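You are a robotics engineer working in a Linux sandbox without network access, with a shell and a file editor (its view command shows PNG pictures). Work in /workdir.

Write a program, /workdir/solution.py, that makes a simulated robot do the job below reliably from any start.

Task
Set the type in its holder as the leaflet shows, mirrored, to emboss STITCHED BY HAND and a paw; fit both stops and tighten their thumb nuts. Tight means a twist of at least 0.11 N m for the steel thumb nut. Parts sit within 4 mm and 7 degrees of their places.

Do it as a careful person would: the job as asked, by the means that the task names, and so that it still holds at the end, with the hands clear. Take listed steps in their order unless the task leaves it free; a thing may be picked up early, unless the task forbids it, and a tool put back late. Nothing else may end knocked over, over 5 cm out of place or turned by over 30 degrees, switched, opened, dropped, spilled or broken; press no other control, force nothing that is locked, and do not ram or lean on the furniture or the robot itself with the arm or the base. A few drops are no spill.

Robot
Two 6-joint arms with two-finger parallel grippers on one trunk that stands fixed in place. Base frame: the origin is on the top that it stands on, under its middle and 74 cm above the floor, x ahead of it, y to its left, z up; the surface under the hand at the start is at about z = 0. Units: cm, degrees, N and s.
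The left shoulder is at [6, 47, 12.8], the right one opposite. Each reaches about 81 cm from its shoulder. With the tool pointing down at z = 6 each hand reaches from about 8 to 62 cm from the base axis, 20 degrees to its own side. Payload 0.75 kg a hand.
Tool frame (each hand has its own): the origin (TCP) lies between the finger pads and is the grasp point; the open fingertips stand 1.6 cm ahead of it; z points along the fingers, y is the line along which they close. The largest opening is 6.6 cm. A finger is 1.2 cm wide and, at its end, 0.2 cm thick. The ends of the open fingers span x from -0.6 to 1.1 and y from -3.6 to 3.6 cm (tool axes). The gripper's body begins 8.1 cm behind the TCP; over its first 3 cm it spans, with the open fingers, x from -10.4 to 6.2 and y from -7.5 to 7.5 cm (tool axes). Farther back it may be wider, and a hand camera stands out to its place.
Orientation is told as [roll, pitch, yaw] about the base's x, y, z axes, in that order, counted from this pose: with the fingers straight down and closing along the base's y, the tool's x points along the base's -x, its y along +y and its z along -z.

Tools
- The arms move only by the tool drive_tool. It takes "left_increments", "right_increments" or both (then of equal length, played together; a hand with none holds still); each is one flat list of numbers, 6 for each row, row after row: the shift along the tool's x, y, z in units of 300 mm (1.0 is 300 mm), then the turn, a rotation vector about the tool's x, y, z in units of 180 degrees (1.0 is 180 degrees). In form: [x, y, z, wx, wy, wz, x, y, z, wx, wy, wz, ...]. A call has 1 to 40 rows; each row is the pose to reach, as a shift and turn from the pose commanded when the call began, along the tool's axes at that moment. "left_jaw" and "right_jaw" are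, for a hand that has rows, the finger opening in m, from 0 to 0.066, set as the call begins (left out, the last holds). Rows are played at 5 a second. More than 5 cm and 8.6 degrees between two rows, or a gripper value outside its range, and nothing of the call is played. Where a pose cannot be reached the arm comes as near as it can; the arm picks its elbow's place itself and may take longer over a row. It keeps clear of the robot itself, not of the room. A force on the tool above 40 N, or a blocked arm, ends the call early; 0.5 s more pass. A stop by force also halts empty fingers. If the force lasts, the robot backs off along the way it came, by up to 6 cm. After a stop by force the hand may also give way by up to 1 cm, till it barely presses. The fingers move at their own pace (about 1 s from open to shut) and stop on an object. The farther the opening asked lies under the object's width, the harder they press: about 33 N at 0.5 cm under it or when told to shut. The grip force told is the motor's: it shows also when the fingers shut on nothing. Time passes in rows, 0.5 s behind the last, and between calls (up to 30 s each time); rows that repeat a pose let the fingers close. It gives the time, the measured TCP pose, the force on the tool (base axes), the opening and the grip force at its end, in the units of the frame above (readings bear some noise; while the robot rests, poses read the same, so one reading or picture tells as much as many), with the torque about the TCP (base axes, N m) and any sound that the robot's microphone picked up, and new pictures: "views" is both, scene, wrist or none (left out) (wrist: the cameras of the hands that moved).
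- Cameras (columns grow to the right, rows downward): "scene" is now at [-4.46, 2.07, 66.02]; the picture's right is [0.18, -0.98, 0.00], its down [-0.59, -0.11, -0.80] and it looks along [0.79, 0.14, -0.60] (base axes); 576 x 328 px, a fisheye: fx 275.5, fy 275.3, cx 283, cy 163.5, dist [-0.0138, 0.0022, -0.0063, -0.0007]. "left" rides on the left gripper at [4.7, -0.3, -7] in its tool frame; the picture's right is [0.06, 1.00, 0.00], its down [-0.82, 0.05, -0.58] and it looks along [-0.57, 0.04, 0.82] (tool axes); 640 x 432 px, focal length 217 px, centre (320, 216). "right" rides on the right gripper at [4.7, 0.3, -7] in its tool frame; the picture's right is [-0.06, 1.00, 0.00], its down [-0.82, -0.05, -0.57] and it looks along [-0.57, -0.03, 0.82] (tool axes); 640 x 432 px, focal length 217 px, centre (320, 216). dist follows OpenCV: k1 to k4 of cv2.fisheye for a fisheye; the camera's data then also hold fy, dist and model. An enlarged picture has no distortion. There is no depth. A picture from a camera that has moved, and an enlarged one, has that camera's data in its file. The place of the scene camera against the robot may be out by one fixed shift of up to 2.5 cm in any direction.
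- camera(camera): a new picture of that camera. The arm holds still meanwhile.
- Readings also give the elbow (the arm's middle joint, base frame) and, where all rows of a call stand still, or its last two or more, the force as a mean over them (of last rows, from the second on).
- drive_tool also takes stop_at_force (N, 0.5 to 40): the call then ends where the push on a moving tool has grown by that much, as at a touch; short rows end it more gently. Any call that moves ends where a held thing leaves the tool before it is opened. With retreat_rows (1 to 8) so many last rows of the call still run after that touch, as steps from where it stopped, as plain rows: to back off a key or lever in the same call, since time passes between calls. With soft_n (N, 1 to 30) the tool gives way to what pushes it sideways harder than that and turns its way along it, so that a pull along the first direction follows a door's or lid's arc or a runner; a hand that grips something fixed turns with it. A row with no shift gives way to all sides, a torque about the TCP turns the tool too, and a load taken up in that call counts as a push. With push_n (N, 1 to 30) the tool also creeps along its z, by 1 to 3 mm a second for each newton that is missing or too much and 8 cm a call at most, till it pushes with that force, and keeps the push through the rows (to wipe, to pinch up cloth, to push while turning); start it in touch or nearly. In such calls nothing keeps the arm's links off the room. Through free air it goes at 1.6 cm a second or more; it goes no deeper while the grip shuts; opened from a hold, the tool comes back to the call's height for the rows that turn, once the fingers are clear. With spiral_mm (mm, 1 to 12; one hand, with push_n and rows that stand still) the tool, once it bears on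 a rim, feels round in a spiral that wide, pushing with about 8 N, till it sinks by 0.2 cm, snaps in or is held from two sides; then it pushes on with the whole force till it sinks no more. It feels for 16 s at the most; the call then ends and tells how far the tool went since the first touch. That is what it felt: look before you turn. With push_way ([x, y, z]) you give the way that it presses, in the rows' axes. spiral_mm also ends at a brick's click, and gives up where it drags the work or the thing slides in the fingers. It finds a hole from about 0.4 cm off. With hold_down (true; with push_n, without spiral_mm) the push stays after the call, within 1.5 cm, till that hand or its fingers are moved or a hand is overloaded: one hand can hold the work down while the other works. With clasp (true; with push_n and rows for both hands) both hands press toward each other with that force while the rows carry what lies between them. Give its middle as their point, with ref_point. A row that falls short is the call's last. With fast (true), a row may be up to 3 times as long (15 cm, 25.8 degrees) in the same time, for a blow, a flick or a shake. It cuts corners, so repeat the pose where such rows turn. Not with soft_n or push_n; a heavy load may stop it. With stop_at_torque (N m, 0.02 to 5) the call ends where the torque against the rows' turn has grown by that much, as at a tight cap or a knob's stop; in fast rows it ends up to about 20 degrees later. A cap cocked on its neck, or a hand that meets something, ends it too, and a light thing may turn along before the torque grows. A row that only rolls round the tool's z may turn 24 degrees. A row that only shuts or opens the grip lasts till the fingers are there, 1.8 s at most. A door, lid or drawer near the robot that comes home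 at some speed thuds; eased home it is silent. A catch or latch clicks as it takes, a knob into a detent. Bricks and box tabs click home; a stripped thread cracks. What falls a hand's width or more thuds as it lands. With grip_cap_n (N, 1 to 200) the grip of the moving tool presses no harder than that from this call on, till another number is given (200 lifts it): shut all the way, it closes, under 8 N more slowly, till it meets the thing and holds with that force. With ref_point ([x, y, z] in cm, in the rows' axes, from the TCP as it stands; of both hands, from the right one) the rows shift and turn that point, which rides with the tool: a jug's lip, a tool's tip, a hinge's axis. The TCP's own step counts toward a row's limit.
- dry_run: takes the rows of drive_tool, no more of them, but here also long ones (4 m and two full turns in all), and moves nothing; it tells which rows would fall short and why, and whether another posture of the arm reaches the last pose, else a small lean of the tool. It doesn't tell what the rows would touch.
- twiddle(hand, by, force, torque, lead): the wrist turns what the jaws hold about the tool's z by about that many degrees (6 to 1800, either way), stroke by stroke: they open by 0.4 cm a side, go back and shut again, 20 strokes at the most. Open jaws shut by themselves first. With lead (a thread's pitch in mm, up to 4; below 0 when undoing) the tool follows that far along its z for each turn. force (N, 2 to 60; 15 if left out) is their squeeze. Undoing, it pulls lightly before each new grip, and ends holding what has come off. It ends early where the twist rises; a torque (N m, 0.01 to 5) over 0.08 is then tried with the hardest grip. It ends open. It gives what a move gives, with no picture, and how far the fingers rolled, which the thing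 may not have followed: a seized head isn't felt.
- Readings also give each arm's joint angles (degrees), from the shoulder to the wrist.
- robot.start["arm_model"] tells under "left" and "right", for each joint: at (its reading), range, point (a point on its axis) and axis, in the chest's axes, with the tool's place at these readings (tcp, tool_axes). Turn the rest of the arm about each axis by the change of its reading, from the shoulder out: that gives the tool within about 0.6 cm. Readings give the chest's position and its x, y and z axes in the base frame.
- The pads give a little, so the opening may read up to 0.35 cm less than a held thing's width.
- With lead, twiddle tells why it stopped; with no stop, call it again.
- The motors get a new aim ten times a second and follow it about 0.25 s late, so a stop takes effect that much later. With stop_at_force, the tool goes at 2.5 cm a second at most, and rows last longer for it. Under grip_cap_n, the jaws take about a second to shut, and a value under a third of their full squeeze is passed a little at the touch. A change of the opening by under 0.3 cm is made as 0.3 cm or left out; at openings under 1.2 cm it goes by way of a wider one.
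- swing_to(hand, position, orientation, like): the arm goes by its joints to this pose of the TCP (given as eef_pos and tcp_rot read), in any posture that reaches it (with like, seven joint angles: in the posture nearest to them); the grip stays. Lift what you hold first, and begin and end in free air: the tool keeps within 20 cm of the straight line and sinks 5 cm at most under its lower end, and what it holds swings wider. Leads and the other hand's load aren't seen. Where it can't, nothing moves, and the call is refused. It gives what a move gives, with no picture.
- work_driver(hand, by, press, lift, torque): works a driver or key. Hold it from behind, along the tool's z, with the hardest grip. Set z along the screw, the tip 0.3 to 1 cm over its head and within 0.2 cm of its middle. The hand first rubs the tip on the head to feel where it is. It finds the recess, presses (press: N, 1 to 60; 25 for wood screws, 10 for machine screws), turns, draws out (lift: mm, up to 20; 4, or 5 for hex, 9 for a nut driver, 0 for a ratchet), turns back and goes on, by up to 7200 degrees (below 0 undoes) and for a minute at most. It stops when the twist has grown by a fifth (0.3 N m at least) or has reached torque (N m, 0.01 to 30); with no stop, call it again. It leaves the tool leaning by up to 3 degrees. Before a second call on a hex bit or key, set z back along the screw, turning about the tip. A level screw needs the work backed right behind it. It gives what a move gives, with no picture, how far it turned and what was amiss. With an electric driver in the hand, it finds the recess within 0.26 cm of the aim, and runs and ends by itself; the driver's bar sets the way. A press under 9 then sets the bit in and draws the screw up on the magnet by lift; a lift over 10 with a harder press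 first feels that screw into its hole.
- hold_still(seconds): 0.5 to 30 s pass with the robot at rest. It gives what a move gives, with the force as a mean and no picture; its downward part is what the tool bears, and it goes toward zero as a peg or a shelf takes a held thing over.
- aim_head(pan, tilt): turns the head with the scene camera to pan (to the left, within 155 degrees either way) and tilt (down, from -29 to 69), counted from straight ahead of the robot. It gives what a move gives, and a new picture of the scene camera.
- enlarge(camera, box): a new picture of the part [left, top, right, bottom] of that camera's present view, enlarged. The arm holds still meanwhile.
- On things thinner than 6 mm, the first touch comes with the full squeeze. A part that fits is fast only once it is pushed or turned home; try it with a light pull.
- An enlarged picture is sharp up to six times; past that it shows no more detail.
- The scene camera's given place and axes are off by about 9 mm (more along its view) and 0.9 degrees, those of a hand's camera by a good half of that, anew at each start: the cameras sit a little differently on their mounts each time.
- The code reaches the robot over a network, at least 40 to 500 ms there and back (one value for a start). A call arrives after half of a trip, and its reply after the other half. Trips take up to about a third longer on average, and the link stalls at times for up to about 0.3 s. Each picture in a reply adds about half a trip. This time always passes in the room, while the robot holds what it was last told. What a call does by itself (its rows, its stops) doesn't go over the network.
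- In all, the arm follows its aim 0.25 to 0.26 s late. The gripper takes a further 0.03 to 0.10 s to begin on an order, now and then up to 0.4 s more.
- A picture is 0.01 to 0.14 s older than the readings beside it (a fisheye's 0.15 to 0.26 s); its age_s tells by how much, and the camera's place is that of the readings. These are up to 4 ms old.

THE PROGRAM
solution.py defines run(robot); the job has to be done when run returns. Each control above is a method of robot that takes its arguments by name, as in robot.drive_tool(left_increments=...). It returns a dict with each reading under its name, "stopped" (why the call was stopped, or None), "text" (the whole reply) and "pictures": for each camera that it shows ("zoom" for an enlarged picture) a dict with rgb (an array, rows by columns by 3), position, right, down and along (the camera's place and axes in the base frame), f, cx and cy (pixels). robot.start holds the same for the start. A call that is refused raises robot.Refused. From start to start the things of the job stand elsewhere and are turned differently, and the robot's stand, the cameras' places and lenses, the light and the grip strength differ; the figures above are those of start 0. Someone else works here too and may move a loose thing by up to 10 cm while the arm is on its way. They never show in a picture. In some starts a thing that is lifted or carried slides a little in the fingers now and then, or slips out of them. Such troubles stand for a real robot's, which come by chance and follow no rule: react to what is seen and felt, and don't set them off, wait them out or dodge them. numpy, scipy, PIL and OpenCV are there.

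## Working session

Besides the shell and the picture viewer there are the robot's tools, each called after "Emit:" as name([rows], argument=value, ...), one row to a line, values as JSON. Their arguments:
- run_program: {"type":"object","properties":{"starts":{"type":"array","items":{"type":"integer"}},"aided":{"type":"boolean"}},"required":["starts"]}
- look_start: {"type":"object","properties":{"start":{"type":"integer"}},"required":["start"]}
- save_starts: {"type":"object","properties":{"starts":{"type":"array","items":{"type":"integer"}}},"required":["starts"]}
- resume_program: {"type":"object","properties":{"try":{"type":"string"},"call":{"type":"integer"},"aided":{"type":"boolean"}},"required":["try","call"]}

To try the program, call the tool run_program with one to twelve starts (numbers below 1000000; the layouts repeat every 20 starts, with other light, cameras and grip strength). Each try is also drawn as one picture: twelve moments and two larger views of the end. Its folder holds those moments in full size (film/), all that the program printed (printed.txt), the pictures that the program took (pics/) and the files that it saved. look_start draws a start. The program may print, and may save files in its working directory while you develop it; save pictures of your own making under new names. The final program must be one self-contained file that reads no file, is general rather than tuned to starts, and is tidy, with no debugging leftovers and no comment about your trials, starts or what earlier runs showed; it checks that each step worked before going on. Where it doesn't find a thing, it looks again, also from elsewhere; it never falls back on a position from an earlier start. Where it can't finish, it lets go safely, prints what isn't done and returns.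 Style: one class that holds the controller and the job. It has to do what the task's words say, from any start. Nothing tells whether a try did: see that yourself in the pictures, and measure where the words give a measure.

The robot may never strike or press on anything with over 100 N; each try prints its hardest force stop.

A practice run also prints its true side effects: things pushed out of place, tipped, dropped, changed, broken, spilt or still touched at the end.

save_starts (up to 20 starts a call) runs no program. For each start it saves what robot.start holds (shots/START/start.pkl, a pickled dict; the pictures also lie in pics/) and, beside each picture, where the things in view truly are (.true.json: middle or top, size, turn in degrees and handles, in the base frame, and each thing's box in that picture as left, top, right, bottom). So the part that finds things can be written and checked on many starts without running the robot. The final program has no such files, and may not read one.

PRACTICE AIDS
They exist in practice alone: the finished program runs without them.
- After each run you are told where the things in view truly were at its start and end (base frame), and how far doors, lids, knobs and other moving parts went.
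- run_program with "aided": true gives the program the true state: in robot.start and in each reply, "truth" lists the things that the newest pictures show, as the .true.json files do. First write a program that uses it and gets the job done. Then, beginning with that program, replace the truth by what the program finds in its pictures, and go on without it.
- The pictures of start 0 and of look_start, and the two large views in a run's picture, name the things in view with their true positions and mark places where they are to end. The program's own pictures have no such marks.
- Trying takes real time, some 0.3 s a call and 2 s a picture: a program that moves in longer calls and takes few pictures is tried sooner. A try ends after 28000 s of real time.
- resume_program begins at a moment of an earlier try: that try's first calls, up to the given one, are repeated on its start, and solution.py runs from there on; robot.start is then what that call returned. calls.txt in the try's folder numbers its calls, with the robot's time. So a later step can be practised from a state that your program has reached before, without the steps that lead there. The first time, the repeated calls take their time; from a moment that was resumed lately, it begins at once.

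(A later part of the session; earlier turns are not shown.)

Emit:
run_program(starts=[61,81,68,88,69,70,73,75,63,71,77,78], aided=true)

```text
start 61: the program ran to its end; ended at 2264 s after 1656 calls; force stops 0; side effects: none; picture: runs/021_start61/film.png
truly, at the start (base frame, cm): type holder middle [34.5, 7.9, 1.4], turned -177.0 degrees; letter s block middle [42.8, -25.6, 2.0], turned -51.0 degrees; letter t block middle [30.2, 35.2, 2.0], turned -87.0 degrees; letter i block middle [42.9, -17.3, 2.0], turned 84.0 degrees; letter t block middle [31.5, 44.0, 0.8], turned -17.0 degrees; letter c block middle [36.2, 36.7, 2.0], turned -153.0 degrees; letter h block middle [47.3, -38.5, 0.8], turned 7.0 degrees; letter e block middle [27.7, 29.8, 2.0], turned 107.0 degrees; letter d block middle [29.2, -36.9, 2.0], turned -6.0 degrees; letter b block middle [31.4, -9.5, 0.7], turned -166.0 degrees; letter y block middle [34.2, 18.0, 2.0], turned 146.0 degrees; letter h block middle [32.6, -31.7, 2.0], turned 62.0 degrees; letter a block middle [30.1, -19.4, 2.0], turned -165.0 degrees; letter n block middle [27.1, 17.7, 2.0], turned 124.0 degrees; letter d block middle [26.0, -15.2, 2.0], turned -16.0 degrees; paw block middle [47.3, 22.0, 0.8], turned 105.0 degrees
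truly, at the end (base frame, cm): type holder middle [33.9, 8.9, 1.4], turned -172.0 degrees; letter s block middle [26.9, 5.6, 2.0], turned -172.0 degrees; letter e block middle [35.5, 6.8, 2.0], turned -172.0 degrees; letter d block middle [37.1, 7.0, 2.0], turned -172.0 degrees; letter b block middle [26.2, 9.9, 2.0], turned -172.0 degrees; letter h block middle [34.0, 6.7, 2.0], turned -172.0 degrees; letter d block middle [34.7, 11.2, 2.0], turned -172.0 degrees; paw block middle [36.3, 11.4, 2.0], turned -172.0 degrees; blue line stop middle [40.2, 7.5, 1.3], turned -172.0 degrees; blue line stop middle [39.6, 12.0, 1.3], turned -171.0 degrees; steel thumb nut middle [41.4, 7.7, 2.3], turned -23.0 degrees; steel thumb nut middle [40.7, 12.1, 2.3], turned -4.0 degrees; first type board middle [32.5, 29.5, 0.4], turned -90.0 degrees; second type board middle [32.8, -24.3, 0.4], turned -88.0 degrees
 154   222 Setback: the T is not where it was
 217   307 Setback: a pose is out of reach
 671   997 Setback: the fingers cannot get at the space
1656  2264 The type is set and both nuts are tight.
1656  2264 real 2248 cpu 102 done 20 twist 0.22 0.21

start 81: the program ran to its end; ended at 2401 s after 2181 calls; force stops 1, the hardest at 40 N; side effects: none; picture: runs/021_start81/film.png
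truly, at the start (base frame, cm): type holder middle [34.5, 7.9, 1.4], turned -177.0 degrees; letter s block middle [42.8, -25.6, 2.0], turned -51.0 degrees; letter t block middle [30.2, 35.2, 2.0], turned -87.0 degrees; letter i block middle [42.9, -17.3, 2.0], turned 84.0 degrees; letter t block middle [31.5, 44.0, 0.8], turned -17.0 degrees; letter c block middle [36.2, 36.7, 2.0], turned -153.0 degrees; letter h block middle [47.3, -38.5, 0.8], turned 7.0 degrees; letter e block middle [27.7, 29.8, 2.0], turned 107.0 degrees; letter d block middle [29.2, -36.9, 2.0], turned -6.0 degrees; letter b block middle [31.4, -9.5, 0.7], turned -166.0 degrees; letter y block middle [34.2, 18.0, 2.0], turned 146.0 degrees; space block middle [47.5, 35.5, 0.4], turned -130.0 degrees; letter h block middle [32.6, -31.7, 2.0], turned 62.0 degrees; letter a block middle [30.1, -19.4, 2.0], turned -165.0 degrees; letter n block middle [27.1, 17.7, 2.0], turned 124.0 degrees; letter d block middle [26.0, -15.2, 2.0], turned -16.0 degrees
truly, at the end (base frame, cm): type holder middle [33.6, 9.5, 1.4], turned -167.0 degrees; letter s block middle [26.8, 5.8, 2.0], turned -167.0 degrees; letter h block middle [29.6, 10.8, 2.0], turned -168.0 degrees; letter e block middle [35.3, 7.6, 2.0], turned -167.0 degrees; letter d block middle [36.8, 7.9, 2.0], turned -167.0 degrees; letter b block middle [25.9, 10.0, 2.0], turned -167.0 degrees; letter y block middle [27.3, 10.3, 2.0], turned -168.0 degrees; letter a block middle [31.1, 11.2, 2.0], turned -168.0 degrees; letter d block middle [34.3, 11.9, 2.0], turned -168.0 degrees; paw block middle [35.8, 12.2, 2.0], turned -168.0 degrees; blue line stop middle [40.0, 8.7, 1.3], turned -167.0 degrees; blue line stop middle [39.0,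 13.0, 1.3], turned -169.0 degrees; steel thumb nut middle [41.1, 8.9, 2.3], turned 48.0 degrees; steel thumb nut middle [40.2, 13.2, 2.3], turned -122.0 degrees; first type board middle [32.2, 29.6, 0.4], turned -89.0 degrees; second type board middle [32.8, -24.3, 0.4], turned -88.0 degrees
 267   327 Setback: stopped in row 35 (left hand): the held thing left the tool; the commanded pose 
 341   407 Setback: the C is not where it was
 577   672 Setback: stopped in row 10 (right hand): the held thing left the tool; the commanded pose
 647   726 Setback: stopped in row 3 (left hand): the held thing left the tool; the commanded pose i
 722   791 Setback: stopped in row 1 (left hand): the force on the tool passed its limit at 40 N (th
 762   837 Setback: the fingers did not close on the space
1028  1158 Setback: stopped in row 8 (left hand): the held thing left the tool; the commanded pose i
1810  2041 Setback: the nut does not catch on its stud
2181  2401 The type is set and both nuts are tight.
2181  2401 real 2613 cpu 137 done 20 twist 0.19 0.20

start 68: the program ran to its end; ended at 1518 s after 1433 calls; force stops 0; side effects: none; picture: runs/021_start68/film.png
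truly, at the start (base frame, cm): type holder middle [34.8, 5.6, 1.4], turned -4.0 degrees; letter s block middle [40.4, -32.4, 2.0], turned 12.0 degrees; letter t block middle [41.2, 30.9, 2.0], turned -176.0 degrees; letter i block middle [33.4, -13.2, 0.5], turned -97.0 degrees; letter t block middle [40.4, 37.7, 2.0], turned 150.0 degrees; letter c block middle [34.5, 26.8, 2.0], turned -79.0 degrees; letter h block middle [28.3, -38.8, 2.0], turned 180.0 degrees; letter e block middle [26.1, 16.9, 2.0], turned -29.0 degrees; letter d block middle [36.8, -34.7, 2.0], turned -40.0 degrees; letter b block middle [29.5, -14.6, 0.7], turned 70.0 degrees; letter y block middle [38.9, 25.1, 2.0], turned 71.0 degrees; space block middle [29.6, 19.7, 1.7], turned 145.0 degrees; letter h block middle [49.0, -29.6, 1.0], turned -75.0 degrees; letter a block middle [43.7, -39.3, 2.0], turned -89.0 degrees; letter n block middle [29.9, 23.4, 2.0], turned -77.0 degrees; letter d block middle [39.7, -21.9, 2.0], turned -169.0 degrees
truly, at the end (base frame, cm): type holder middle [34.6, 6.2, 1.4], turned -7.0 degrees; letter s block middle [42.3, 7.4, 2.0], turned -7.0 degrees; letter t block middle [38.3, 7.9, 2.0], turned -7.0 degrees; letter i block middle [39.6, 7.8, 2.0], turned 173.0 degrees; letter t block middle [40.8, 7.6, 2.0], turned -7.0 degrees; letter c block middle [36.8, 8.2, 2.0], turned -7.0 degrees; letter h block middle [35.2, 8.3, 2.0], turned -7.0 degrees; letter e block middle [33.7, 8.5, 2.0], turned -7.0 degrees; letter d block middle [33.2, 4.1, 2.0], turned -7.0 degrees; letter b block middle [41.8, 3.1, 2.0], turned -7.0 degrees; letter y block middle [40.3, 3.2, 2.0], turned -7.0 degrees; space block middle [39.2, 3.4, 1.7], turned -7.0 degrees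; letter h block middle [38.0, 3.5, 2.0], turned -7.0 degrees; letter a block middle [36.4, 3.7, 2.0], turned -7.0 degrees; letter n block middle [34.8, 3.9, 2.0], turned 173.0 degrees; letter d block middle [32.2, 8.7, 2.0], turned -7.0 degrees
1433  1518 The type is set and both nuts are tight.
1433  1518 real 1532 cpu 78 done 20 twist 0.20 0.19

start 88: the program ran to its end; ended at 1993 s after 1789 calls; force stops 0; side effects: none; picture: runs/021_start88/film.png
truly, at the start (base frame, cm): type holder middle [34.8, 5.6, 1.4], turned -4.0 degrees; letter s block middle [40.4, -32.4, 2.0], turned 12.0 degrees; letter t block middle [41.2, 30.9, 2.0], turned -176.0 degrees; letter i block middle [33.4, -13.2, 0.5], turned -97.0 degrees; letter t block middle [40.4, 37.7, 2.0], turned 150.0 degrees; letter c block middle [34.5, 26.8, 2.0], turned -79.0 degrees; letter h block middle [28.3, -38.8, 2.0], turned 180.0 degrees; letter e block middle [26.1, 16.9, 2.0], turned -29.0 degrees; letter d block middle [36.8, -34.7, 2.0], turned -40.0 degrees; letter b block middle [29.5, -14.6, 0.7], turned 70.0 degrees; letter y block middle [38.9, 25.1, 2.0], turned 71.0 degrees; space block middle [29.6, 19.7, 1.7], turned 145.0 degrees; letter h block middle [49.0, -29.7, 1.0], turned -75.0 degrees; letter a block middle [43.7, -39.3, 2.0], turned -89.0 degrees; letter n block middle [29.9, 23.4, 2.0], turned -77.0 degrees; letter d block middle [39.7, -21.9, 2.0], turned -169.0 degrees
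truly, at the end (base frame, cm): type holder middle [34.6, 6.3, 1.4], turned -8.0 degrees; letter s block middle [42.2, 7.4, 2.0], turned -8.0 degrees; letter t block middle [38.2, 8.0, 2.0], turned -8.0 degrees; letter i block middle [39.5, 7.8, 2.0], turned 172.0 degrees; letter t block middle [40.7, 7.7, 2.0], turned -8.0 degrees; letter c block middle [36.7, 8.3, 2.0], turned -8.0 degrees; letter h block middle [35.1, 8.4, 2.0], turned -8.0 degrees; letter e block middle [33.6, 8.7, 2.0], turned -8.0 degrees; letter d block middle [33.1, 4.4, 2.0], turned -8.0 degrees; letter b block middle [41.6, 3.1, 2.0], turned -8.0 degrees; letter y block middle [40.2, 3.3, 2.0], turned -8.0 degrees; space block middle [39.1, 3.4, 1.7], turned -8.0 degrees; letter h block middle [37.9, 3.6, 2.0], turned -8.0 degrees; letter a block middle [36.3, 3.8, 2.0], turned -8.0 degrees; letter n block middle [34.7, 4.1, 2.0], turned 172.0 degrees; letter d block middle [32.2, 8.9, 2.0], turned -8.0 degrees
 250   302 Setback: the I is not where it was
1432  1652 Setback: the nut does not catch on its stud
1789  1993 The type is set and both nuts are tight.
1789  1993 real 2151 cpu 93 done 20 twist 0.17 0.15

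start 69: the program ran to its end; ended at 1659 s after 1633 calls; force stops 0; side effects: none; picture: runs/021_start69/film.png
truly, at the start (base frame, cm): type holder middle [36.6, -1.1, 1.4], turned -149.0 degrees; letter s block middle [45.3, -27.6, 2.0], turned -165.0 degrees; letter t block middle [35.2, 26.3, 2.0], turned -81.0 degrees; letter i block middle [41.8, -32.1, 2.0], turned 178.0 degrees; letter t block middle [26.7, 12.6, 2.0], turned 86.0 degrees; letter c block middle [41.2, 11.8, 2.0], turned -87.0 degrees; letter h block middle [39.3, -40.5, 2.0], turned -74.0 degrees; letter e block middle [47.4, 32.6, 0.7], turned 82.0 degrees; letter d block middle [40.1, -28.2, 2.0], turned 139.0 degrees; letter b block middle [40.0, -19.0, 2.0], turned 87.0 degrees; letter y block middle [30.5, 17.5, 2.0], turned -17.0 degrees; space block middle [37.5, 12.9, 1.7], turned 171.0 degrees; letter h block middle [46.0, -32.8, 2.0], turned -18.0 degrees; letter a block middle [48.6, -39.2, 1.0], turned 67.0 degrees; letter n block middle [32.9, 9.7, 1.0], turned 14.0 degrees; letter d block middle [35.4, -14.8, 1.0], turned -170.0 degrees
truly, at the end (base frame, cm): type holder middle [35.2, 0.9, 1.4], turned -138.0 degrees; letter s block middle [31.1, -5.7, 2.0], turned -138.0 degrees; letter t block middle [34.1, -3.0, 2.0], turned -138.0 degrees; letter i block middle [33.2, -3.9, 2.0], turned -138.0 degrees; letter t block middle [32.3, -4.7, 2.0], turned -138.0 degrees; letter c block middle [35.3, -2.0, 2.0], turned -138.0 degrees; letter h block middle [31.0, 0.1, 2.0], turned -138.0 degrees; letter e block middle [37.5, 0.1, 2.0], turned -138.0 degrees; letter d block middle [38.7, 1.1, 2.0], turned -138.0 degrees; letter b block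 middle [28.1, -2.5, 2.0], turned -138.0 degrees; letter y block middle [29.3, -1.5, 2.0], turned -138.0 degrees; space block middle [30.1, -0.7, 1.7], turned -138.0 degrees; letter h block middle [36.4, -0.9, 2.0], turned -138.0 degrees; letter a block middle [32.1, 1.1, 2.0], turned -138.0 degrees; letter n block middle [33.4, 2.2, 2.0], turned 42.0 degrees; letter d block middle [34.6, 3.3, 2.0], turned -138.0 degrees
 448   492 Setback: stopped in row 3 (right hand): the held thing left the tool; the commanded pose 
1000  1080 Setback: the stop is not where it was
1633  1659 The type is set and both nuts are tight.
1633  1659 real 1682 cpu 89 done 20 twist 0.16 0.14

start 70: the program ran to its end; ended at 3772 s after 3177 calls; force stops 0; side effects: none; picture: runs/021_start70/film.png
truly, at the start (base frame, cm): type holder middle [37.5, 3.4, 1.4], turned 176.0 degrees; letter s block middle [47.2, -43.3, 0.8], turned 27.0 degrees; letter t block middle [36.0, 25.2, 2.0], turned -163.0 degrees; letter i block middle [27.2, -23.4, 2.0], turned -163.0 degrees; letter t block middle [37.2, 36.1, 2.0], turned -112.0 degrees; letter c block middle [31.6, 16.2, 2.0], turned -70.0 degrees; letter h block middle [31.2, -40.5, 2.0], turned -106.0 degrees; letter e block middle [42.2, 39.2, 0.7], turned 99.0 degrees; letter d block middle [26.9, -17.6, 2.0], turned 66.0 degrees; letter b block middle [38.7, -30.1, 2.0], turned -50.0 degrees; letter y block middle [32.7, 32.7, 2.0], turned 45.0 degrees; space block middle [26.6, 36.5, 1.7], turned 175.0 degrees; letter h block middle [30.8, -34.0, 2.0], turned -10.0 degrees; letter a block middle [36.9, -38.2, 2.0], turned -9.0 degrees; letter n block middle [48.7, 22.2, 1.0], turned 88.0 degrees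; letter d block middle [44.2, -31.9, 2.0], turned -11.0 degrees
truly, at the end (base frame, cm): type holder middle [42.0, -3.4, 1.4], turned -68.0 degrees; letter s block middle [33.7, 8.4, 1.0], turned -130.0 degrees; letter t block middle [25.2, -2.7, 1.2], turned -153.0 degrees; letter i block middle [46.3, -7.8, 2.2], turned -51.0 degrees; letter t block middle [15.8, -11.6, 1.2], turned 0.0 degrees; letter c block middle [13.8, -21.6, 1.2], turned -180.0 degrees; letter h block middle [13.8, -1.7, 1.2], turned 0.0 degrees; letter e block middle [39.8, 16.4, 2.0], turned 1.0 degrees; letter d block middle [25.8, 4.3, 1.2], turned 0.0 degrees; letter b block middle [27.8, -31.6, 2.0], turned 0.0 degrees; letter y block middle [25.8, -19.6, 2.0], turned 0.0 degrees; space block middle [42.0, -31.5, 1.2], turned -114.0 degrees; letter h block middle [39.5, -31.5, 2.0], turned 0.0 degrees; letter a block middle [17.8, 6.1, 1.2], turned 0.0 degrees; letter n block middle [29.8, -11.7, 1.2], turned -180.0 degrees; letter d block middle [31.8, -5.8, 1.2], turned 0.0 degrees
 773   944 Setback: stopped in row 3 (left hand): the held thing left the tool; the commanded pose i
1016  1234 Setback: stopped in row 3 (right hand): the held thing left the tool; the commanded pose 
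1188  1423 Setback: stopped in row 15 (left hand): the arm was blocked (hand on something outside); 
1330  1553 Setback: the fingers do not get down round the S
1415  1649 Setback: stopped in row 3 (right hand): the held thing left the tool; the commanded pose 
1471  1759 Setback: stopped in row 3 (right hand): the held thing left the tool; the commanded pose 
1830  2276 Setback: the holder is not where it was
1964  2372 Setback: the S does not go into its place
1992  2398 Setback: the S is not to be seen in the fingers
2106  2540 Setback: the holder is not where it was
2181  2633 Setback: the holder is not where it was
2249  2718 Setback: the holder is not where it was
2321  2788 Setback: the holder is not where it was
2404  2883 Setback: the holder is not where it was
2478  2967 Setback: the holder is not where it was
2555  3056 Setback: the S is not to be seen in the fingers
2599  3122 Setback: the holder is not where it was
2672  3184 Setback: the holder is not where it was
2764  3282 Setback: the S is not to be seen in the fingers
2851  3377 Setback: the holder is not where it was
2940  3473 Setback: the S is not to be seen in the fingers
3012  3558 Setback: the holder is not where it was
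3098  3651 Setback: the holder is not where it was
3140  3716 Setback: stopped in row 4 (left hand): the held thing left the tool; the commanded pose i
3163  3753 Setback: stopped in row 3 (right hand): the held thing left the tool; the commanded pose 
3177  3772 Not done: S, T, I, T, C, H, E, D, B, Y, space, H, A, N, D, paw, stop, stop, nut, nut
3177  3772 real 3705 cpu 325 done 0 twist 0.00 0.00

start 73: the program ran to its end; ended at 1592 s after 1335 calls; force stops 0; side effects: none; picture: runs/021_start73/film.png
truly, at the start (base frame, cm): type holder middle [31.2, -4.1, 1.4], turned -139.0 degrees; letter s block middle [44.1, -36.1, 0.8], turned 178.0 degrees; letter t block middle [27.4, 39.0, 0.8], turned 93.0 degrees; letter i block middle [34.0, -41.7, 2.0], turned -39.0 degrees; letter t block middle [32.2, 36.8, 2.0], turned -153.0 degrees; letter c block middle [39.1, 24.5, 2.0], turned -13.0 degrees; letter h block middle [38.3, -28.5, 2.0], turned 170.0 degrees; letter e block middle [45.5, 19.3, 2.0], turned -149.0 degrees; letter d block middle [39.2, -39.3, 2.0], turned 145.0 degrees; letter b block middle [43.0, -30.4, 2.0], turned 159.0 degrees; letter y block middle [43.1, 13.3, 2.0], turned -128.0 degrees; space block middle [29.1, 33.0, 1.7], turned -91.0 degrees; letter h block middle [28.9, -17.7, 2.0], turned 47.0 degrees; letter a block middle [27.5, -30.5, 2.0], turned 47.0 degrees; letter n block middle [34.5, 17.2, 2.0], turned 64.0 degrees; letter d block middle [47.0, -36.0, 1.2], turned -176.0 degrees
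truly, at the end (base frame, cm): type holder middle [30.9, -3.9, 1.4], turned -138.0 degrees; letter s block middle [26.9, -10.5, 2.0], turned -138.0 degrees; letter t block middle [29.9, -7.8, 2.0], turned -138.0 degrees; letter i block middle [29.0, -8.7, 2.0], turned 42.0 degrees; letter t block middle [28.1, -9.5, 2.0], turned -138.0 degrees; letter c block middle [31.0, -6.7, 2.0], turned -138.0 degrees; letter h block middle [32.2, -5.7, 2.0], turned -138.0 degrees; letter e block middle [33.3, -4.7, 2.0], turned -138.0 degrees; letter d block middle [30.3, -1.5, 2.0], turned -138.0 degrees; letter b block middle [23.9, -7.3, 2.0], turned -138.0 degrees; letter y block middle [25.0, -6.3, 2.0], turned -138.0 degrees; space block middle [25.8, -5.5, 1.7], turned -138.0 degrees; letter h block middle [26.7, -4.7, 2.0], turned -138.0 degrees; letter a block middle [27.9, -3.6, 2.0], turned -138.0 degrees; letter n block middle [29.1, -2.6, 2.0], turned 42.0 degrees; letter d block middle [34.5, -3.7, 2.0], turned -138.0 degrees
1335  1592 The type is set and both nuts are tight.
1335  1592 real 1609 cpu 68 done 20 twist 0.16 0.19

start 75: the program ran to its end; ended at 1862 s after 1524 calls; force stops 0; side effects: none; picture: runs/021_start75/film.png
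truly, at the start (base frame, cm): type holder middle [32.7, -4.2, 1.4], turned 176.0 degrees; letter s block middle [29.6, -38.6, 2.0], turned -93.0 degrees; letter t block middle [45.0, 29.2, 2.0], turned -167.0 degrees; letter i block middle [39.4, -42.6, 0.5], turned 89.0 degrees; letter t block middle [34.5, 12.6, 2.0], turned 29.0 degrees; letter c block middle [34.3, 33.9, 2.0], turned -20.0 degrees; letter h block middle [29.4, -30.1, 2.0], turned -28.0 degrees; letter e block middle [40.7, 19.9, 2.0], turned -145.0 degrees; letter d block middle [46.1, -16.1, 0.8], turned 92.0 degrees; letter b block middle [40.6, -34.3, 2.0], turned 11.0 degrees; letter y block middle [34.7, 22.8, 2.0], turned -138.0 degrees; space block middle [44.4, 17.7, 1.7], turned 149.0 degrees; letter h block middle [43.4, -42.2, 0.8], turned 175.0 degrees; letter a block middle [30.3, -21.2, 2.0], turned 46.0 degrees; letter n block middle [43.1, 36.5, 2.0], turned 2.0 degrees; letter d block middle [36.2, -34.9, 2.0], turned 96.0 degrees
truly, at the end (base frame, cm): type holder middle [32.0, -6.8, 1.4], turned 164.0 degrees; letter s block middle [24.2, -6.9, 2.0], turned 164.0 degrees; letter t block middle [25.6, -7.3, 2.0], turned 164.0 degrees; letter i block middle [26.8, -7.7, 2.0], turned -16.0 degrees; letter t block middle [28.1, -8.0, 2.0], turned 164.0 degrees; letter c block middle [29.5, -8.4, 2.0], turned 164.0 degrees; letter h block middle [31.1, -8.9, 2.0], turned 164.0 degrees; letter e block middle [32.5, -9.3, 2.0], turned 164.0 degrees; letter d block middle [33.6, -5.0, 2.0], turned 164.0 degrees; letter b block middle [25.4, -2.6, 2.0], turned 164.0 degrees; letter y block middle [26.8, -3.0, 2.0], turned 164.0 degrees; space block middle [27.9, -3.3, 1.7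], turned -16.0 degrees; letter h block middle [29.0, -3.7, 2.0], turned 164.0 degrees; letter a block middle [30.5, -4.1, 2.0], turned 164.0 degrees; letter n block middle [32.1, -4.6, 2.0], turned -16.0 degrees; letter d block middle [34.0, -9.7, 2.0], turned 164.0 degrees
1143  1452 Setback: the holder is not where it was
1524  1862 The type is set and both nuts are tight.
1524  1862 real 1945 cpu 77 done 20 twist 0.16 0.15

start 63: the program ran to its end; ended at 1795 s after 1701 calls; force stops 0; side effects: none; picture: runs/021_start63/film.png
truly, at the start (base frame, cm): type holder middle [36.6, -7.7, 1.4], turned 105.0 degrees; letter s block middle [45.7, -39.1, 2.0], turned -74.0 degrees; letter t block middle [42.5, 12.1, 2.0], turned -166.0 degrees; letter i block middle [30.2, -26.2, 2.0], turned 21.0 degrees; letter t block middle [33.4, 5.7, 0.8], turned -79.0 degrees; letter c block middle [39.5, 25.8, 2.0], turned 73.0 degrees; letter h block middle [39.8, -18.3, 1.0], turned 11.0 degrees; letter e block middle [28.9, 34.8, 1.0], turned -23.0 degrees; letter d block middle [26.1, -25.4, 2.0], turned 60.0 degrees; letter b block middle [37.9, -34.3, 2.0], turned -115.0 degrees; letter y block middle [42.1, 31.1, 2.0], turned -16.0 degrees; space block middle [30.9, 15.5, 1.7], turned -16.0 degrees; letter h block middle [38.5, -48.7, 1.0], turned -169.0 degrees; letter a block middle [34.3, -35.9, 2.0], turned -96.0 degrees; letter n block middle [28.6, 19.7, 2.0], turned 72.0 degrees; letter d block middle [31.5, -31.3, 2.0], turned -139.0 degrees
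truly, at the end (base frame, cm): type holder middle [35.6, -8.4, 1.4], turned 98.0 degrees; letter s block middle [32.4, -1.4, 2.0], turned 98.0 degrees; letter t block middle [32.6, -2.9, 2.0], turned 98.0 degrees; letter i block middle [32.8, -4.1, 2.0], turned -82.0 degrees; letter t block middle [33.0, -5.4, 2.0], turned 98.0 degrees; letter c block middle [33.2, -6.9, 2.0], turned 98.0 degrees; letter h block middle [33.4, -8.5, 2.0], turned 98.0 degrees; letter e block middle [33.6, -10.0, 2.0], turned 97.0 degrees; letter d block middle [37.9, -9.3, 2.0], turned 97.0 degrees; letter b block middle [36.8, -0.7, 2.0], turned 98.0 degrees; letter y block middle [37.0, -2.2, 2.0], turned 98.0 degrees; space block middle [37.1, -3.3, 1.7], turned -82.0 degrees; letter h block middle [37.3, -4.5, 2.0], turned 98.0 degrees; letter a block middle [37.5, -6.1, 2.0], turned 97.0 degrees; letter n block middle [37.7, -7.7, 2.0], turned -82.0 degrees; letter d block middle [33.8, -11.5, 2.0], turned 97.0 degrees
 579   672 Setback: a pose is out of reach
1701  1795 The type is set and both nuts are tight.
1701  1795 real 2043 cpu 86 done 20 twist 0.24 0.19

start 71: the program ran to its end; ended at 1834 s after 1676 calls; force stops 0; side effects: none; picture: runs/021_start71/film.png
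truly, at the start (base frame, cm): type holder middle [33.5, -3.1, 1.4], turned 35.0 degrees; letter s block middle [26.1, -35.2, 2.0], turned 134.0 degrees; letter t block middle [39.8, 25.0, 2.0], turned 134.0 degrees; letter t block middle [28.6, 27.3, 2.0], turned 28.0 degrees; letter c block middle [34.4, 39.8, 1.0], turned -11.0 degrees; letter h block middle [41.2, -21.9, 2.0], turned 44.0 degrees; letter e block middle [37.3, 40.0, 0.7], turned 173.0 degrees; letter d block middle [35.8, -15.7, 0.8], turned -20.0 degrees; letter b block middle [31.2, -28.4, 2.0], turned -22.0 degrees; letter y block middle [35.3, 25.5, 2.0], turned 90.0 degrees; space block middle [27.1, 20.7, 1.7], turned -57.0 degrees; letter h block middle [31.4, -16.0, 0.8], turned -130.0 degrees; letter a block middle [47.4, -43.4, 0.8], turned 115.0 degrees; letter n block middle [43.2, 18.6, 2.0], turned -116.0 degrees; letter d block middle [38.0, -41.8, 2.0], turned -29.0 degrees; paw block middle [35.9, 22.0, 2.0], turned -37.0 degrees
truly, at the end (base frame, cm): type holder middle [33.4, -4.7, 1.4], turned 38.0 degrees; letter s block middle [37.9, 1.6, 2.0], turned 38.0 degrees; letter t block middle [34.7, -0.8, 2.0], turned 38.0 degrees; letter i block middle [35.7, 0.0, 2.0], turned -142.0 degrees; letter t block middle [36.7, 0.7, 2.0], turned 38.0 degrees; letter c block middle [33.5, -1.8, 2.0], turned 38.0 degrees; letter h block middle [32.2, -2.8, 2.0], turned 38.0 degrees; letter e block middle [31.0, -3.7, 2.0], turned 38.0 degrees; letter d block middle [33.8, -7.1, 2.0], turned 38.0 degrees; letter b block middle [40.6, -1.8, 2.0], turned 38.0 degrees; letter y block middle [39.5, -2.7, 2.0], turned 38.0 degrees; space block middle [38.6, -3.4, 1.7], turned 38.0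 degrees; letter h block middle [37.6, -4.1, 2.0], turned 38.0 degrees; letter a block middle [36.4, -5.1, 2.0], turned 38.0 degrees; letter n block middle [35.1, -6.1, 2.0], turned -142.0 degrees; letter d block middle [29.8, -4.6, 2.0], turned 38.0 degrees
 165   194 Setback: stopped in row 3 (left hand): the held thing left the tool; the commanded pose i
 418   556 Setback: stopped in row 3 (left hand): the held thing left the tool; the commanded pose i
 475   611 Setback: stopped in row 13 (left hand): the held thing left the tool; the commanded pose 
1676  1834 The type is set and both nuts are tight.
1676  1834 real 1760 cpu 92 done 20 twist 0.15 0.15

start 77: the program ran to its end; ended at 1855 s after 1417 calls; force stops 0; side effects: none; picture: runs/021_start77/film.png
truly, at the start (base frame, cm): type holder middle [35.3, -3.7, 1.4], turned 35.0 degrees; letter s block middle [41.8, -36.0, 2.0], turned -12.0 degrees; letter t block middle [26.6, 28.3, 2.0], turned 59.0 degrees; letter i block middle [30.2, -24.5, 2.0], turned -110.0 degrees; letter t block middle [30.0, 36.5, 2.0], turned 34.0 degrees; letter c block middle [33.4, 39.8, 1.0], turned -179.0 degrees; letter h block middle [28.7, -18.5, 2.0], turned 177.0 degrees; letter e block middle [30.9, 22.1, 2.0], turned -120.0 degrees; letter d block middle [41.3, -40.2, 2.0], turned 121.0 degrees; letter b block middle [45.8, -34.0, 2.0], turned -102.0 degrees; letter y block middle [45.9, 22.2, 2.0], turned -67.0 degrees; space block middle [40.2, 26.1, 1.7], turned -85.0 degrees; letter h block middle [31.2, -43.7, 1.0], turned 169.0 degrees; letter a block middle [32.3, -28.1, 2.0], turned 8.0 degrees; letter n block middle [34.2, 10.2, 0.8], turned 161.0 degrees; letter d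 block middle [42.3, -21.6, 2.0], turned -148.0 degrees
truly, at the end (base frame, cm): type holder middle [34.1, -5.1, 1.4], turned 36.0 degrees; letter s block middle [38.9, 1.0, 2.0], turned 36.0 degrees; letter t block middle [37.7, 0.2, 2.0], turned 36.0 degrees; letter i block middle [36.7, -0.6, 2.0], turned 36.0 degrees; letter t block middle [35.7, -1.3, 2.0], turned 36.0 degrees; letter c block middle [34.4, -2.2, 2.0], turned 36.0 degrees; letter h block middle [33.1, -3.1, 2.0], turned 36.0 degrees; letter e block middle [31.9, -4.0, 2.0], turned 36.0 degrees; letter d block middle [34.5, -7.5, 2.0], turned 36.0 degrees; letter b block middle [41.5, -2.5, 2.0], turned 36.0 degrees; letter y block middle [40.3, -3.3, 2.0], turned 36.0 degrees; space block middle [39.4, -4.0, 1.7], turned -144.0 degrees; letter h block middle [38.4, -4.7, 2.0], turned 36.0 degrees; letter a block middle [37.1, -5.6, 2.0], turned 36.0 degrees; letter n block middle [35.8, -6.6, 2.0], turned 36.0 degrees; letter d block middle [30.6, -4.9, 2.0], turned 36.0 degrees
 614   889 Setback: the H is not where it was
1417  1855 The type is set and both nuts are tight.
1417  1855 real 1748 cpu 78 done 20 twist 0.18 0.21

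start 78: the program ran to its end; ended at 1620 s after 1512 calls; force stops 0; side effects: none; picture: runs/021_start78/film.png
truly, at the start (base frame, cm): type holder middle [37.0, -0.7, 1.4], turned 176.0 degrees; letter s block middle [26.3, -27.6, 2.0], turned -96.0 degrees; letter t block middle [42.4, 12.3, 2.0], turned -177.0 degrees; letter i block middle [46.0, -28.5, 0.5], turned 35.0 degrees; letter t block middle [28.3, 12.7, 2.0], turned 75.0 degrees; letter c block middle [38.0, 13.4, 2.0], turned 123.0 degrees; letter h block middle [42.4, -24.7, 2.0], turned 126.0 degrees; letter e block middle [35.8, 38.5, 0.7], turned -5.0 degrees; letter d block middle [26.9, -31.4, 2.0], turned 149.0 degrees; letter b block middle [42.3, -37.3, 2.0], turned -178.0 degrees; letter y block middle [48.6, 29.9, 0.8], turned 173.0 degrees; space block middle [45.3, 39.0, 0.4], turned 25.0 degrees; letter h block middle [44.4, -17.8, 2.0], turned 32.0 degrees; letter a block middle [30.6, -23.1, 2.0], turned -43.0 degrees; letter n block middle [31.1, 20.7, 2.0], turned 133.0 degrees; letter d block middle [37.0, -29.4, 2.0], turned -81.0 degrees
truly, at the end (base frame, cm): type holder middle [33.7, 0.6, 1.4], turned 176.0 degrees; letter s block middle [26.1, -1.0, 2.0], turned 176.0 degrees; letter t block middle [30.1, -1.3, 2.0], turned 176.0 degrees; letter c block middle [31.7, -1.4, 2.0], turned 176.0 degrees; letter h block middle [33.3, -1.6, 2.0], turned 176.0 degrees; letter e block middle [34.8, -1.7, 2.0], turned 176.0 degrees; letter d block middle [36.4, -1.7, 2.0], turned 175.0 degrees; letter b block middle [26.4, 3.4, 2.0], turned 176.0 degrees; letter y block middle [27.9, 3.2, 2.0], turned 176.0 degrees; letter n block middle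 [33.4, 2.9, 2.0], turned 176.0 degrees; letter d block middle [35.0, 2.7, 2.0], turned 176.0 degrees; paw block middle [36.7, 2.7, 2.0], turned 176.0 degrees; blue line stop middle [39.9, 2.3, 1.3], turned 176.0 degrees; blue line stop middle [39.6, -1.9, 1.3], turned 176.0 degrees; steel thumb nut middle [41.1, 2.3, 2.3], turned -105.0 degrees; steel thumb nut middle [40.8, -2.1, 2.3], turned 8.0 degrees
 921  1013 Setback: a pose is out of reach
1512  1620 The type is set and both nuts are tight.
1512  1620 real 1664 cpu 90 done 20 twist 0.21 0.19
```

```bash
cd /workdir; rm -rf runs/021_*/pics; awk '($1>=1085 && $1<=1335)' runs/021_start70/trace.txt | cut -c1-170 | head -90
```

```text
1086  1305   examine [18.12 -6.68  0.63] stop 1.09 lean 0 rests 1 [18.13 -6.68  0.71]
1087  1305  inspect stop -> stop 1.09 lean 0 [18.13 -6.68  0.71]
1087  1305  plan left tilt 0 room 0.36 open 3.1 goal None cpu 0.2
1099  1324   gauge stop [ 0.01 -0.26  4.62]
1102  1325   gauge stop [0.07 0.04 3.53]
1105  1327   gauge stop [0.05 0.04 2.3 ]
1108  1328   gauge stop [ 0.05 -0.07  2.41]
1111  1329   gauge stop [-0.06 -0.04  2.54]
1114  1332   gauge stop [-0.05 -0.12  1.21]
1117  1334   gauge stop [-0.05  0.05  0.19]
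1121  1337  fitted stop [-0.02  0.06  0.13  0.07  0.19 -0.12] c0.87
1121  1337 == advance nut
1123  1344   examine [40.14 30.82  1.39] nut 1.07 lean 0 rests 1 [39.96 30.93  1.47]
1124  1344  inspect nut -> nut 1.07 lean 0 [39.96 30.93  1.47]
1124  1344  plan left tilt 1 room 0.36 open 3.2 goal None cpu 0.3
1136  1372   holder [-0.12  0.14  0.34  1.31  0.48  0.11] c0.67 z 0.21 lean 1.0
1136  1372   gauge nut [ 0.08 -0.22  2.81]
1139  1374   gauge nut [0.03 0.03 2.95]
1142  1376   gauge nut [ 0.15 -0.06  1.24]
1145  1377   gauge nut [0.03 0.08 1.34]
1148  1378   gauge nut [-0.09 -0.    1.52]
1152  1382   gauge nut [-0.08  0.11  0.73]
1155  1388 == advance nut
1166  1399   holder [ 0.03 -0.2  -0.29 -1.32 -0.54 -0.45] c0.79 z -0.19 lean 0.5
1167  1399  fitted nut [-0.05  0.08  0.71  0.37  0.26 -0.04] c0.83
1186  1418   stroke 0.029 fr 0.016 grip 33 gap 1.89 [42.85  3.43  3.64] [-0.14  0.09 -0.1 ] 1 3 7 3 4 -1 4 5 1 2 3 4 6 4 1 2
1188  1423 STOP drive_tool stopped in row 15 (left hand): the arm was blocked (hand on something outside); the comman
1188  1423 Setback: stopped in row 15 (left hand): the arm was blocked (hand on something outside); the commanded pose is now the measured one
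1190  1425   touch: miss [0.93 0.28 2.06] F [-1.4, -0.2, -4.3]
1194  1430   spot [42.63 -5.54] 114 [ -7.58  11.08   0.31   0.35   0.43 -61.61]
1196  1433  look_round [39.63  0.95  1.86] leads 1
1198  1433  fitted S None c0.23
1200  1436   holder [-0.03 -0.01 -0.17 -0.03 -1.25 -0.64] c0.49 z -0.06 lean 0.5
1201  1436  fitted S None c0.20
1204  1438  fitted S None c0.20
1205  1438   holder [-0.01 -0.02  0.11  0.26  0.46  0.13] c0.50 z -0.06 lean 0.3
1206  1438  fitted T None c0.14
1209  1445   holder [-0.2  -0.09 -0.01  0.17  0.59  0.29] c0.47 z -0.07 lean 0.7
1210  1445  fitted T None c0.12
1212  1446   holder [-0.11  0.02  0.17  0.31 -1.36 -0.06] c0.48 z 0.10 lean 0.7
1213  1446  fitted T None c0.25
1214  1446   holder [ 0.01  0.02  0.02  0.13 -0.04  0.07] c0.48 z 0.12 lean 0.8
1215  1446  fitted I None c0.30
1217  1449   holder [-0.03 -0.08 -0.09 -0.37  0.12  0.1 ] c0.47 z 0.03 lean 0.5
1218  1449  fitted I None c0.38
1220  1451   holder [-0.01  0.01  0.    0.21 -0.08  0.05] c0.47 z 0.04 lean 0.6
1221  1451  fitted I None c0.39
1222  1451   holder [-0.06  0.04  0.16  0.3   1.21 -0.05] c0.47 z 0.19 lean 0.8
1223  1451  fitted T [-0.07  0.03 -0.06  1.14  0.08 -0.  ] c0.49
1224  1451   holder [ 0.05 -0.03 -0.18 -0.72 -1.04 -0.03] c0.49 z 0.02 lean 0.5
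1225  1451  fitted C None c0.36
1227  1454   holder [-0.09 -0.03  0.06  0.18  1.12  0.04] c0.49 z 0.07 lean 0.7
1228  1454  fitted C None c0.42
1230  1455   holder [-0.    0.03 -0.03 -0.02 -0.08  0.06] c0.50 z 0.04 lean 0.6
1231  1455  fitted C None c0.42
1233  1455  fitted H [-0.14  0.04  0.12  0.91 -3.52  0.46] c0.52
1235  1455  fitted E None c0.41
1238  1460  fitted E None c0.37
1240  1464   holder [-0.01  0.06  0.01  0.17 -0.37  0.04] c0.49 z -0.08 lean 0.4
1241  1464  fitted E None c0.42
1242  1464   holder [-0.01  0.02 -0.05  0.04  0.36 -0.08] c0.48 z -0.13 lean 0.8
1243  1464  fitted D None c0.40
1246  1466  fitted D None c0.39
1248  1469   holder [ 0.01  0.02  0.1  -0.34 -0.12 -0.06] c0.47 z -0.08 lean 0.2
1249  1469  fitted D None c0.38
1252  1476   holder [ 0.4   0.16  0.2   0.18 -1.08  0.03] c0.47 z 0.12 lean 1.0
1253  1476  fitted B None c0.21
1255  1478   holder [-0.1   0.   -0.05 -0.26  0.25 -0.1 ] c0.48 z 0.07 lean 0.8
1256  1478  fitted B None c0.23
1258  1479   holder [0.01 0.02 0.02 0.13 0.09 1.17] c0.48 z 0.08 lean 0.6
1259  1479  fitted B None c0.21
1260  1479   holder [ 0.   -0.   -0.    0.02 -0.07 -0.2 ] c0.49 z 0.08 lean 0.7
1261  1479  fitted Y None c0.19
1263  1481   holder [ 0.03 -0.01  0.   -0.1   0.25  0.15] c0.46 z 0.09 lean 0.5
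1264  1481  fitted Y None c0.21
1266  1483   holder [-0.12 -0.02 -0.03  0.29  0.65 -0.57] c0.48 z 0.06 lean 0.2
1267  1483  fitted Y None c0.19
1268  1483   holder [ 0.03  0.01 -0.03  0.   -0.79 -0.2 ] c0.47 z 0.03 lean 0.6
1269  1483  fitted space None c0.30
1272  1491   holder [ 0.01 -0.08  0.08  0.04  0.4   0.18] c0.43 z 0.10 lean 0.2
1273  1491  fitted space None c0.34
1275  1494   holder [-0.    0.07  0.04  0.09  0.73  0.68] c0.41 z 0.14 lean 0.6
1276  1494  fitted space None c0.31
1277  1494   holder [-0.3   0.    0.12  0.27 -0.15 -0.78] c0.47 z 0.26 lean 0.6
1278  1494  fitted H None c0.36
1280  1496   holder [-0.02 -0.01 -0.12 -0.1  -0.15 -0.19] c0.46 z 0.14 lean 0.5
1281  1496  fitted H [-0.41 -0.02 -0.06 -0.09 -0.57  0.17] c0.62
1283  1498   holder [-0.02 -0.02 -0.05 -0.1   0.48  0.88] c0.50 z 0.09 lean 0.8
1284  1498  fitted H None c0.41
1285  1498   holder [-0.02  0.02 -0.02 -0.34  0.17  0.31] c0.46 z 0.07 lean 0.9
```

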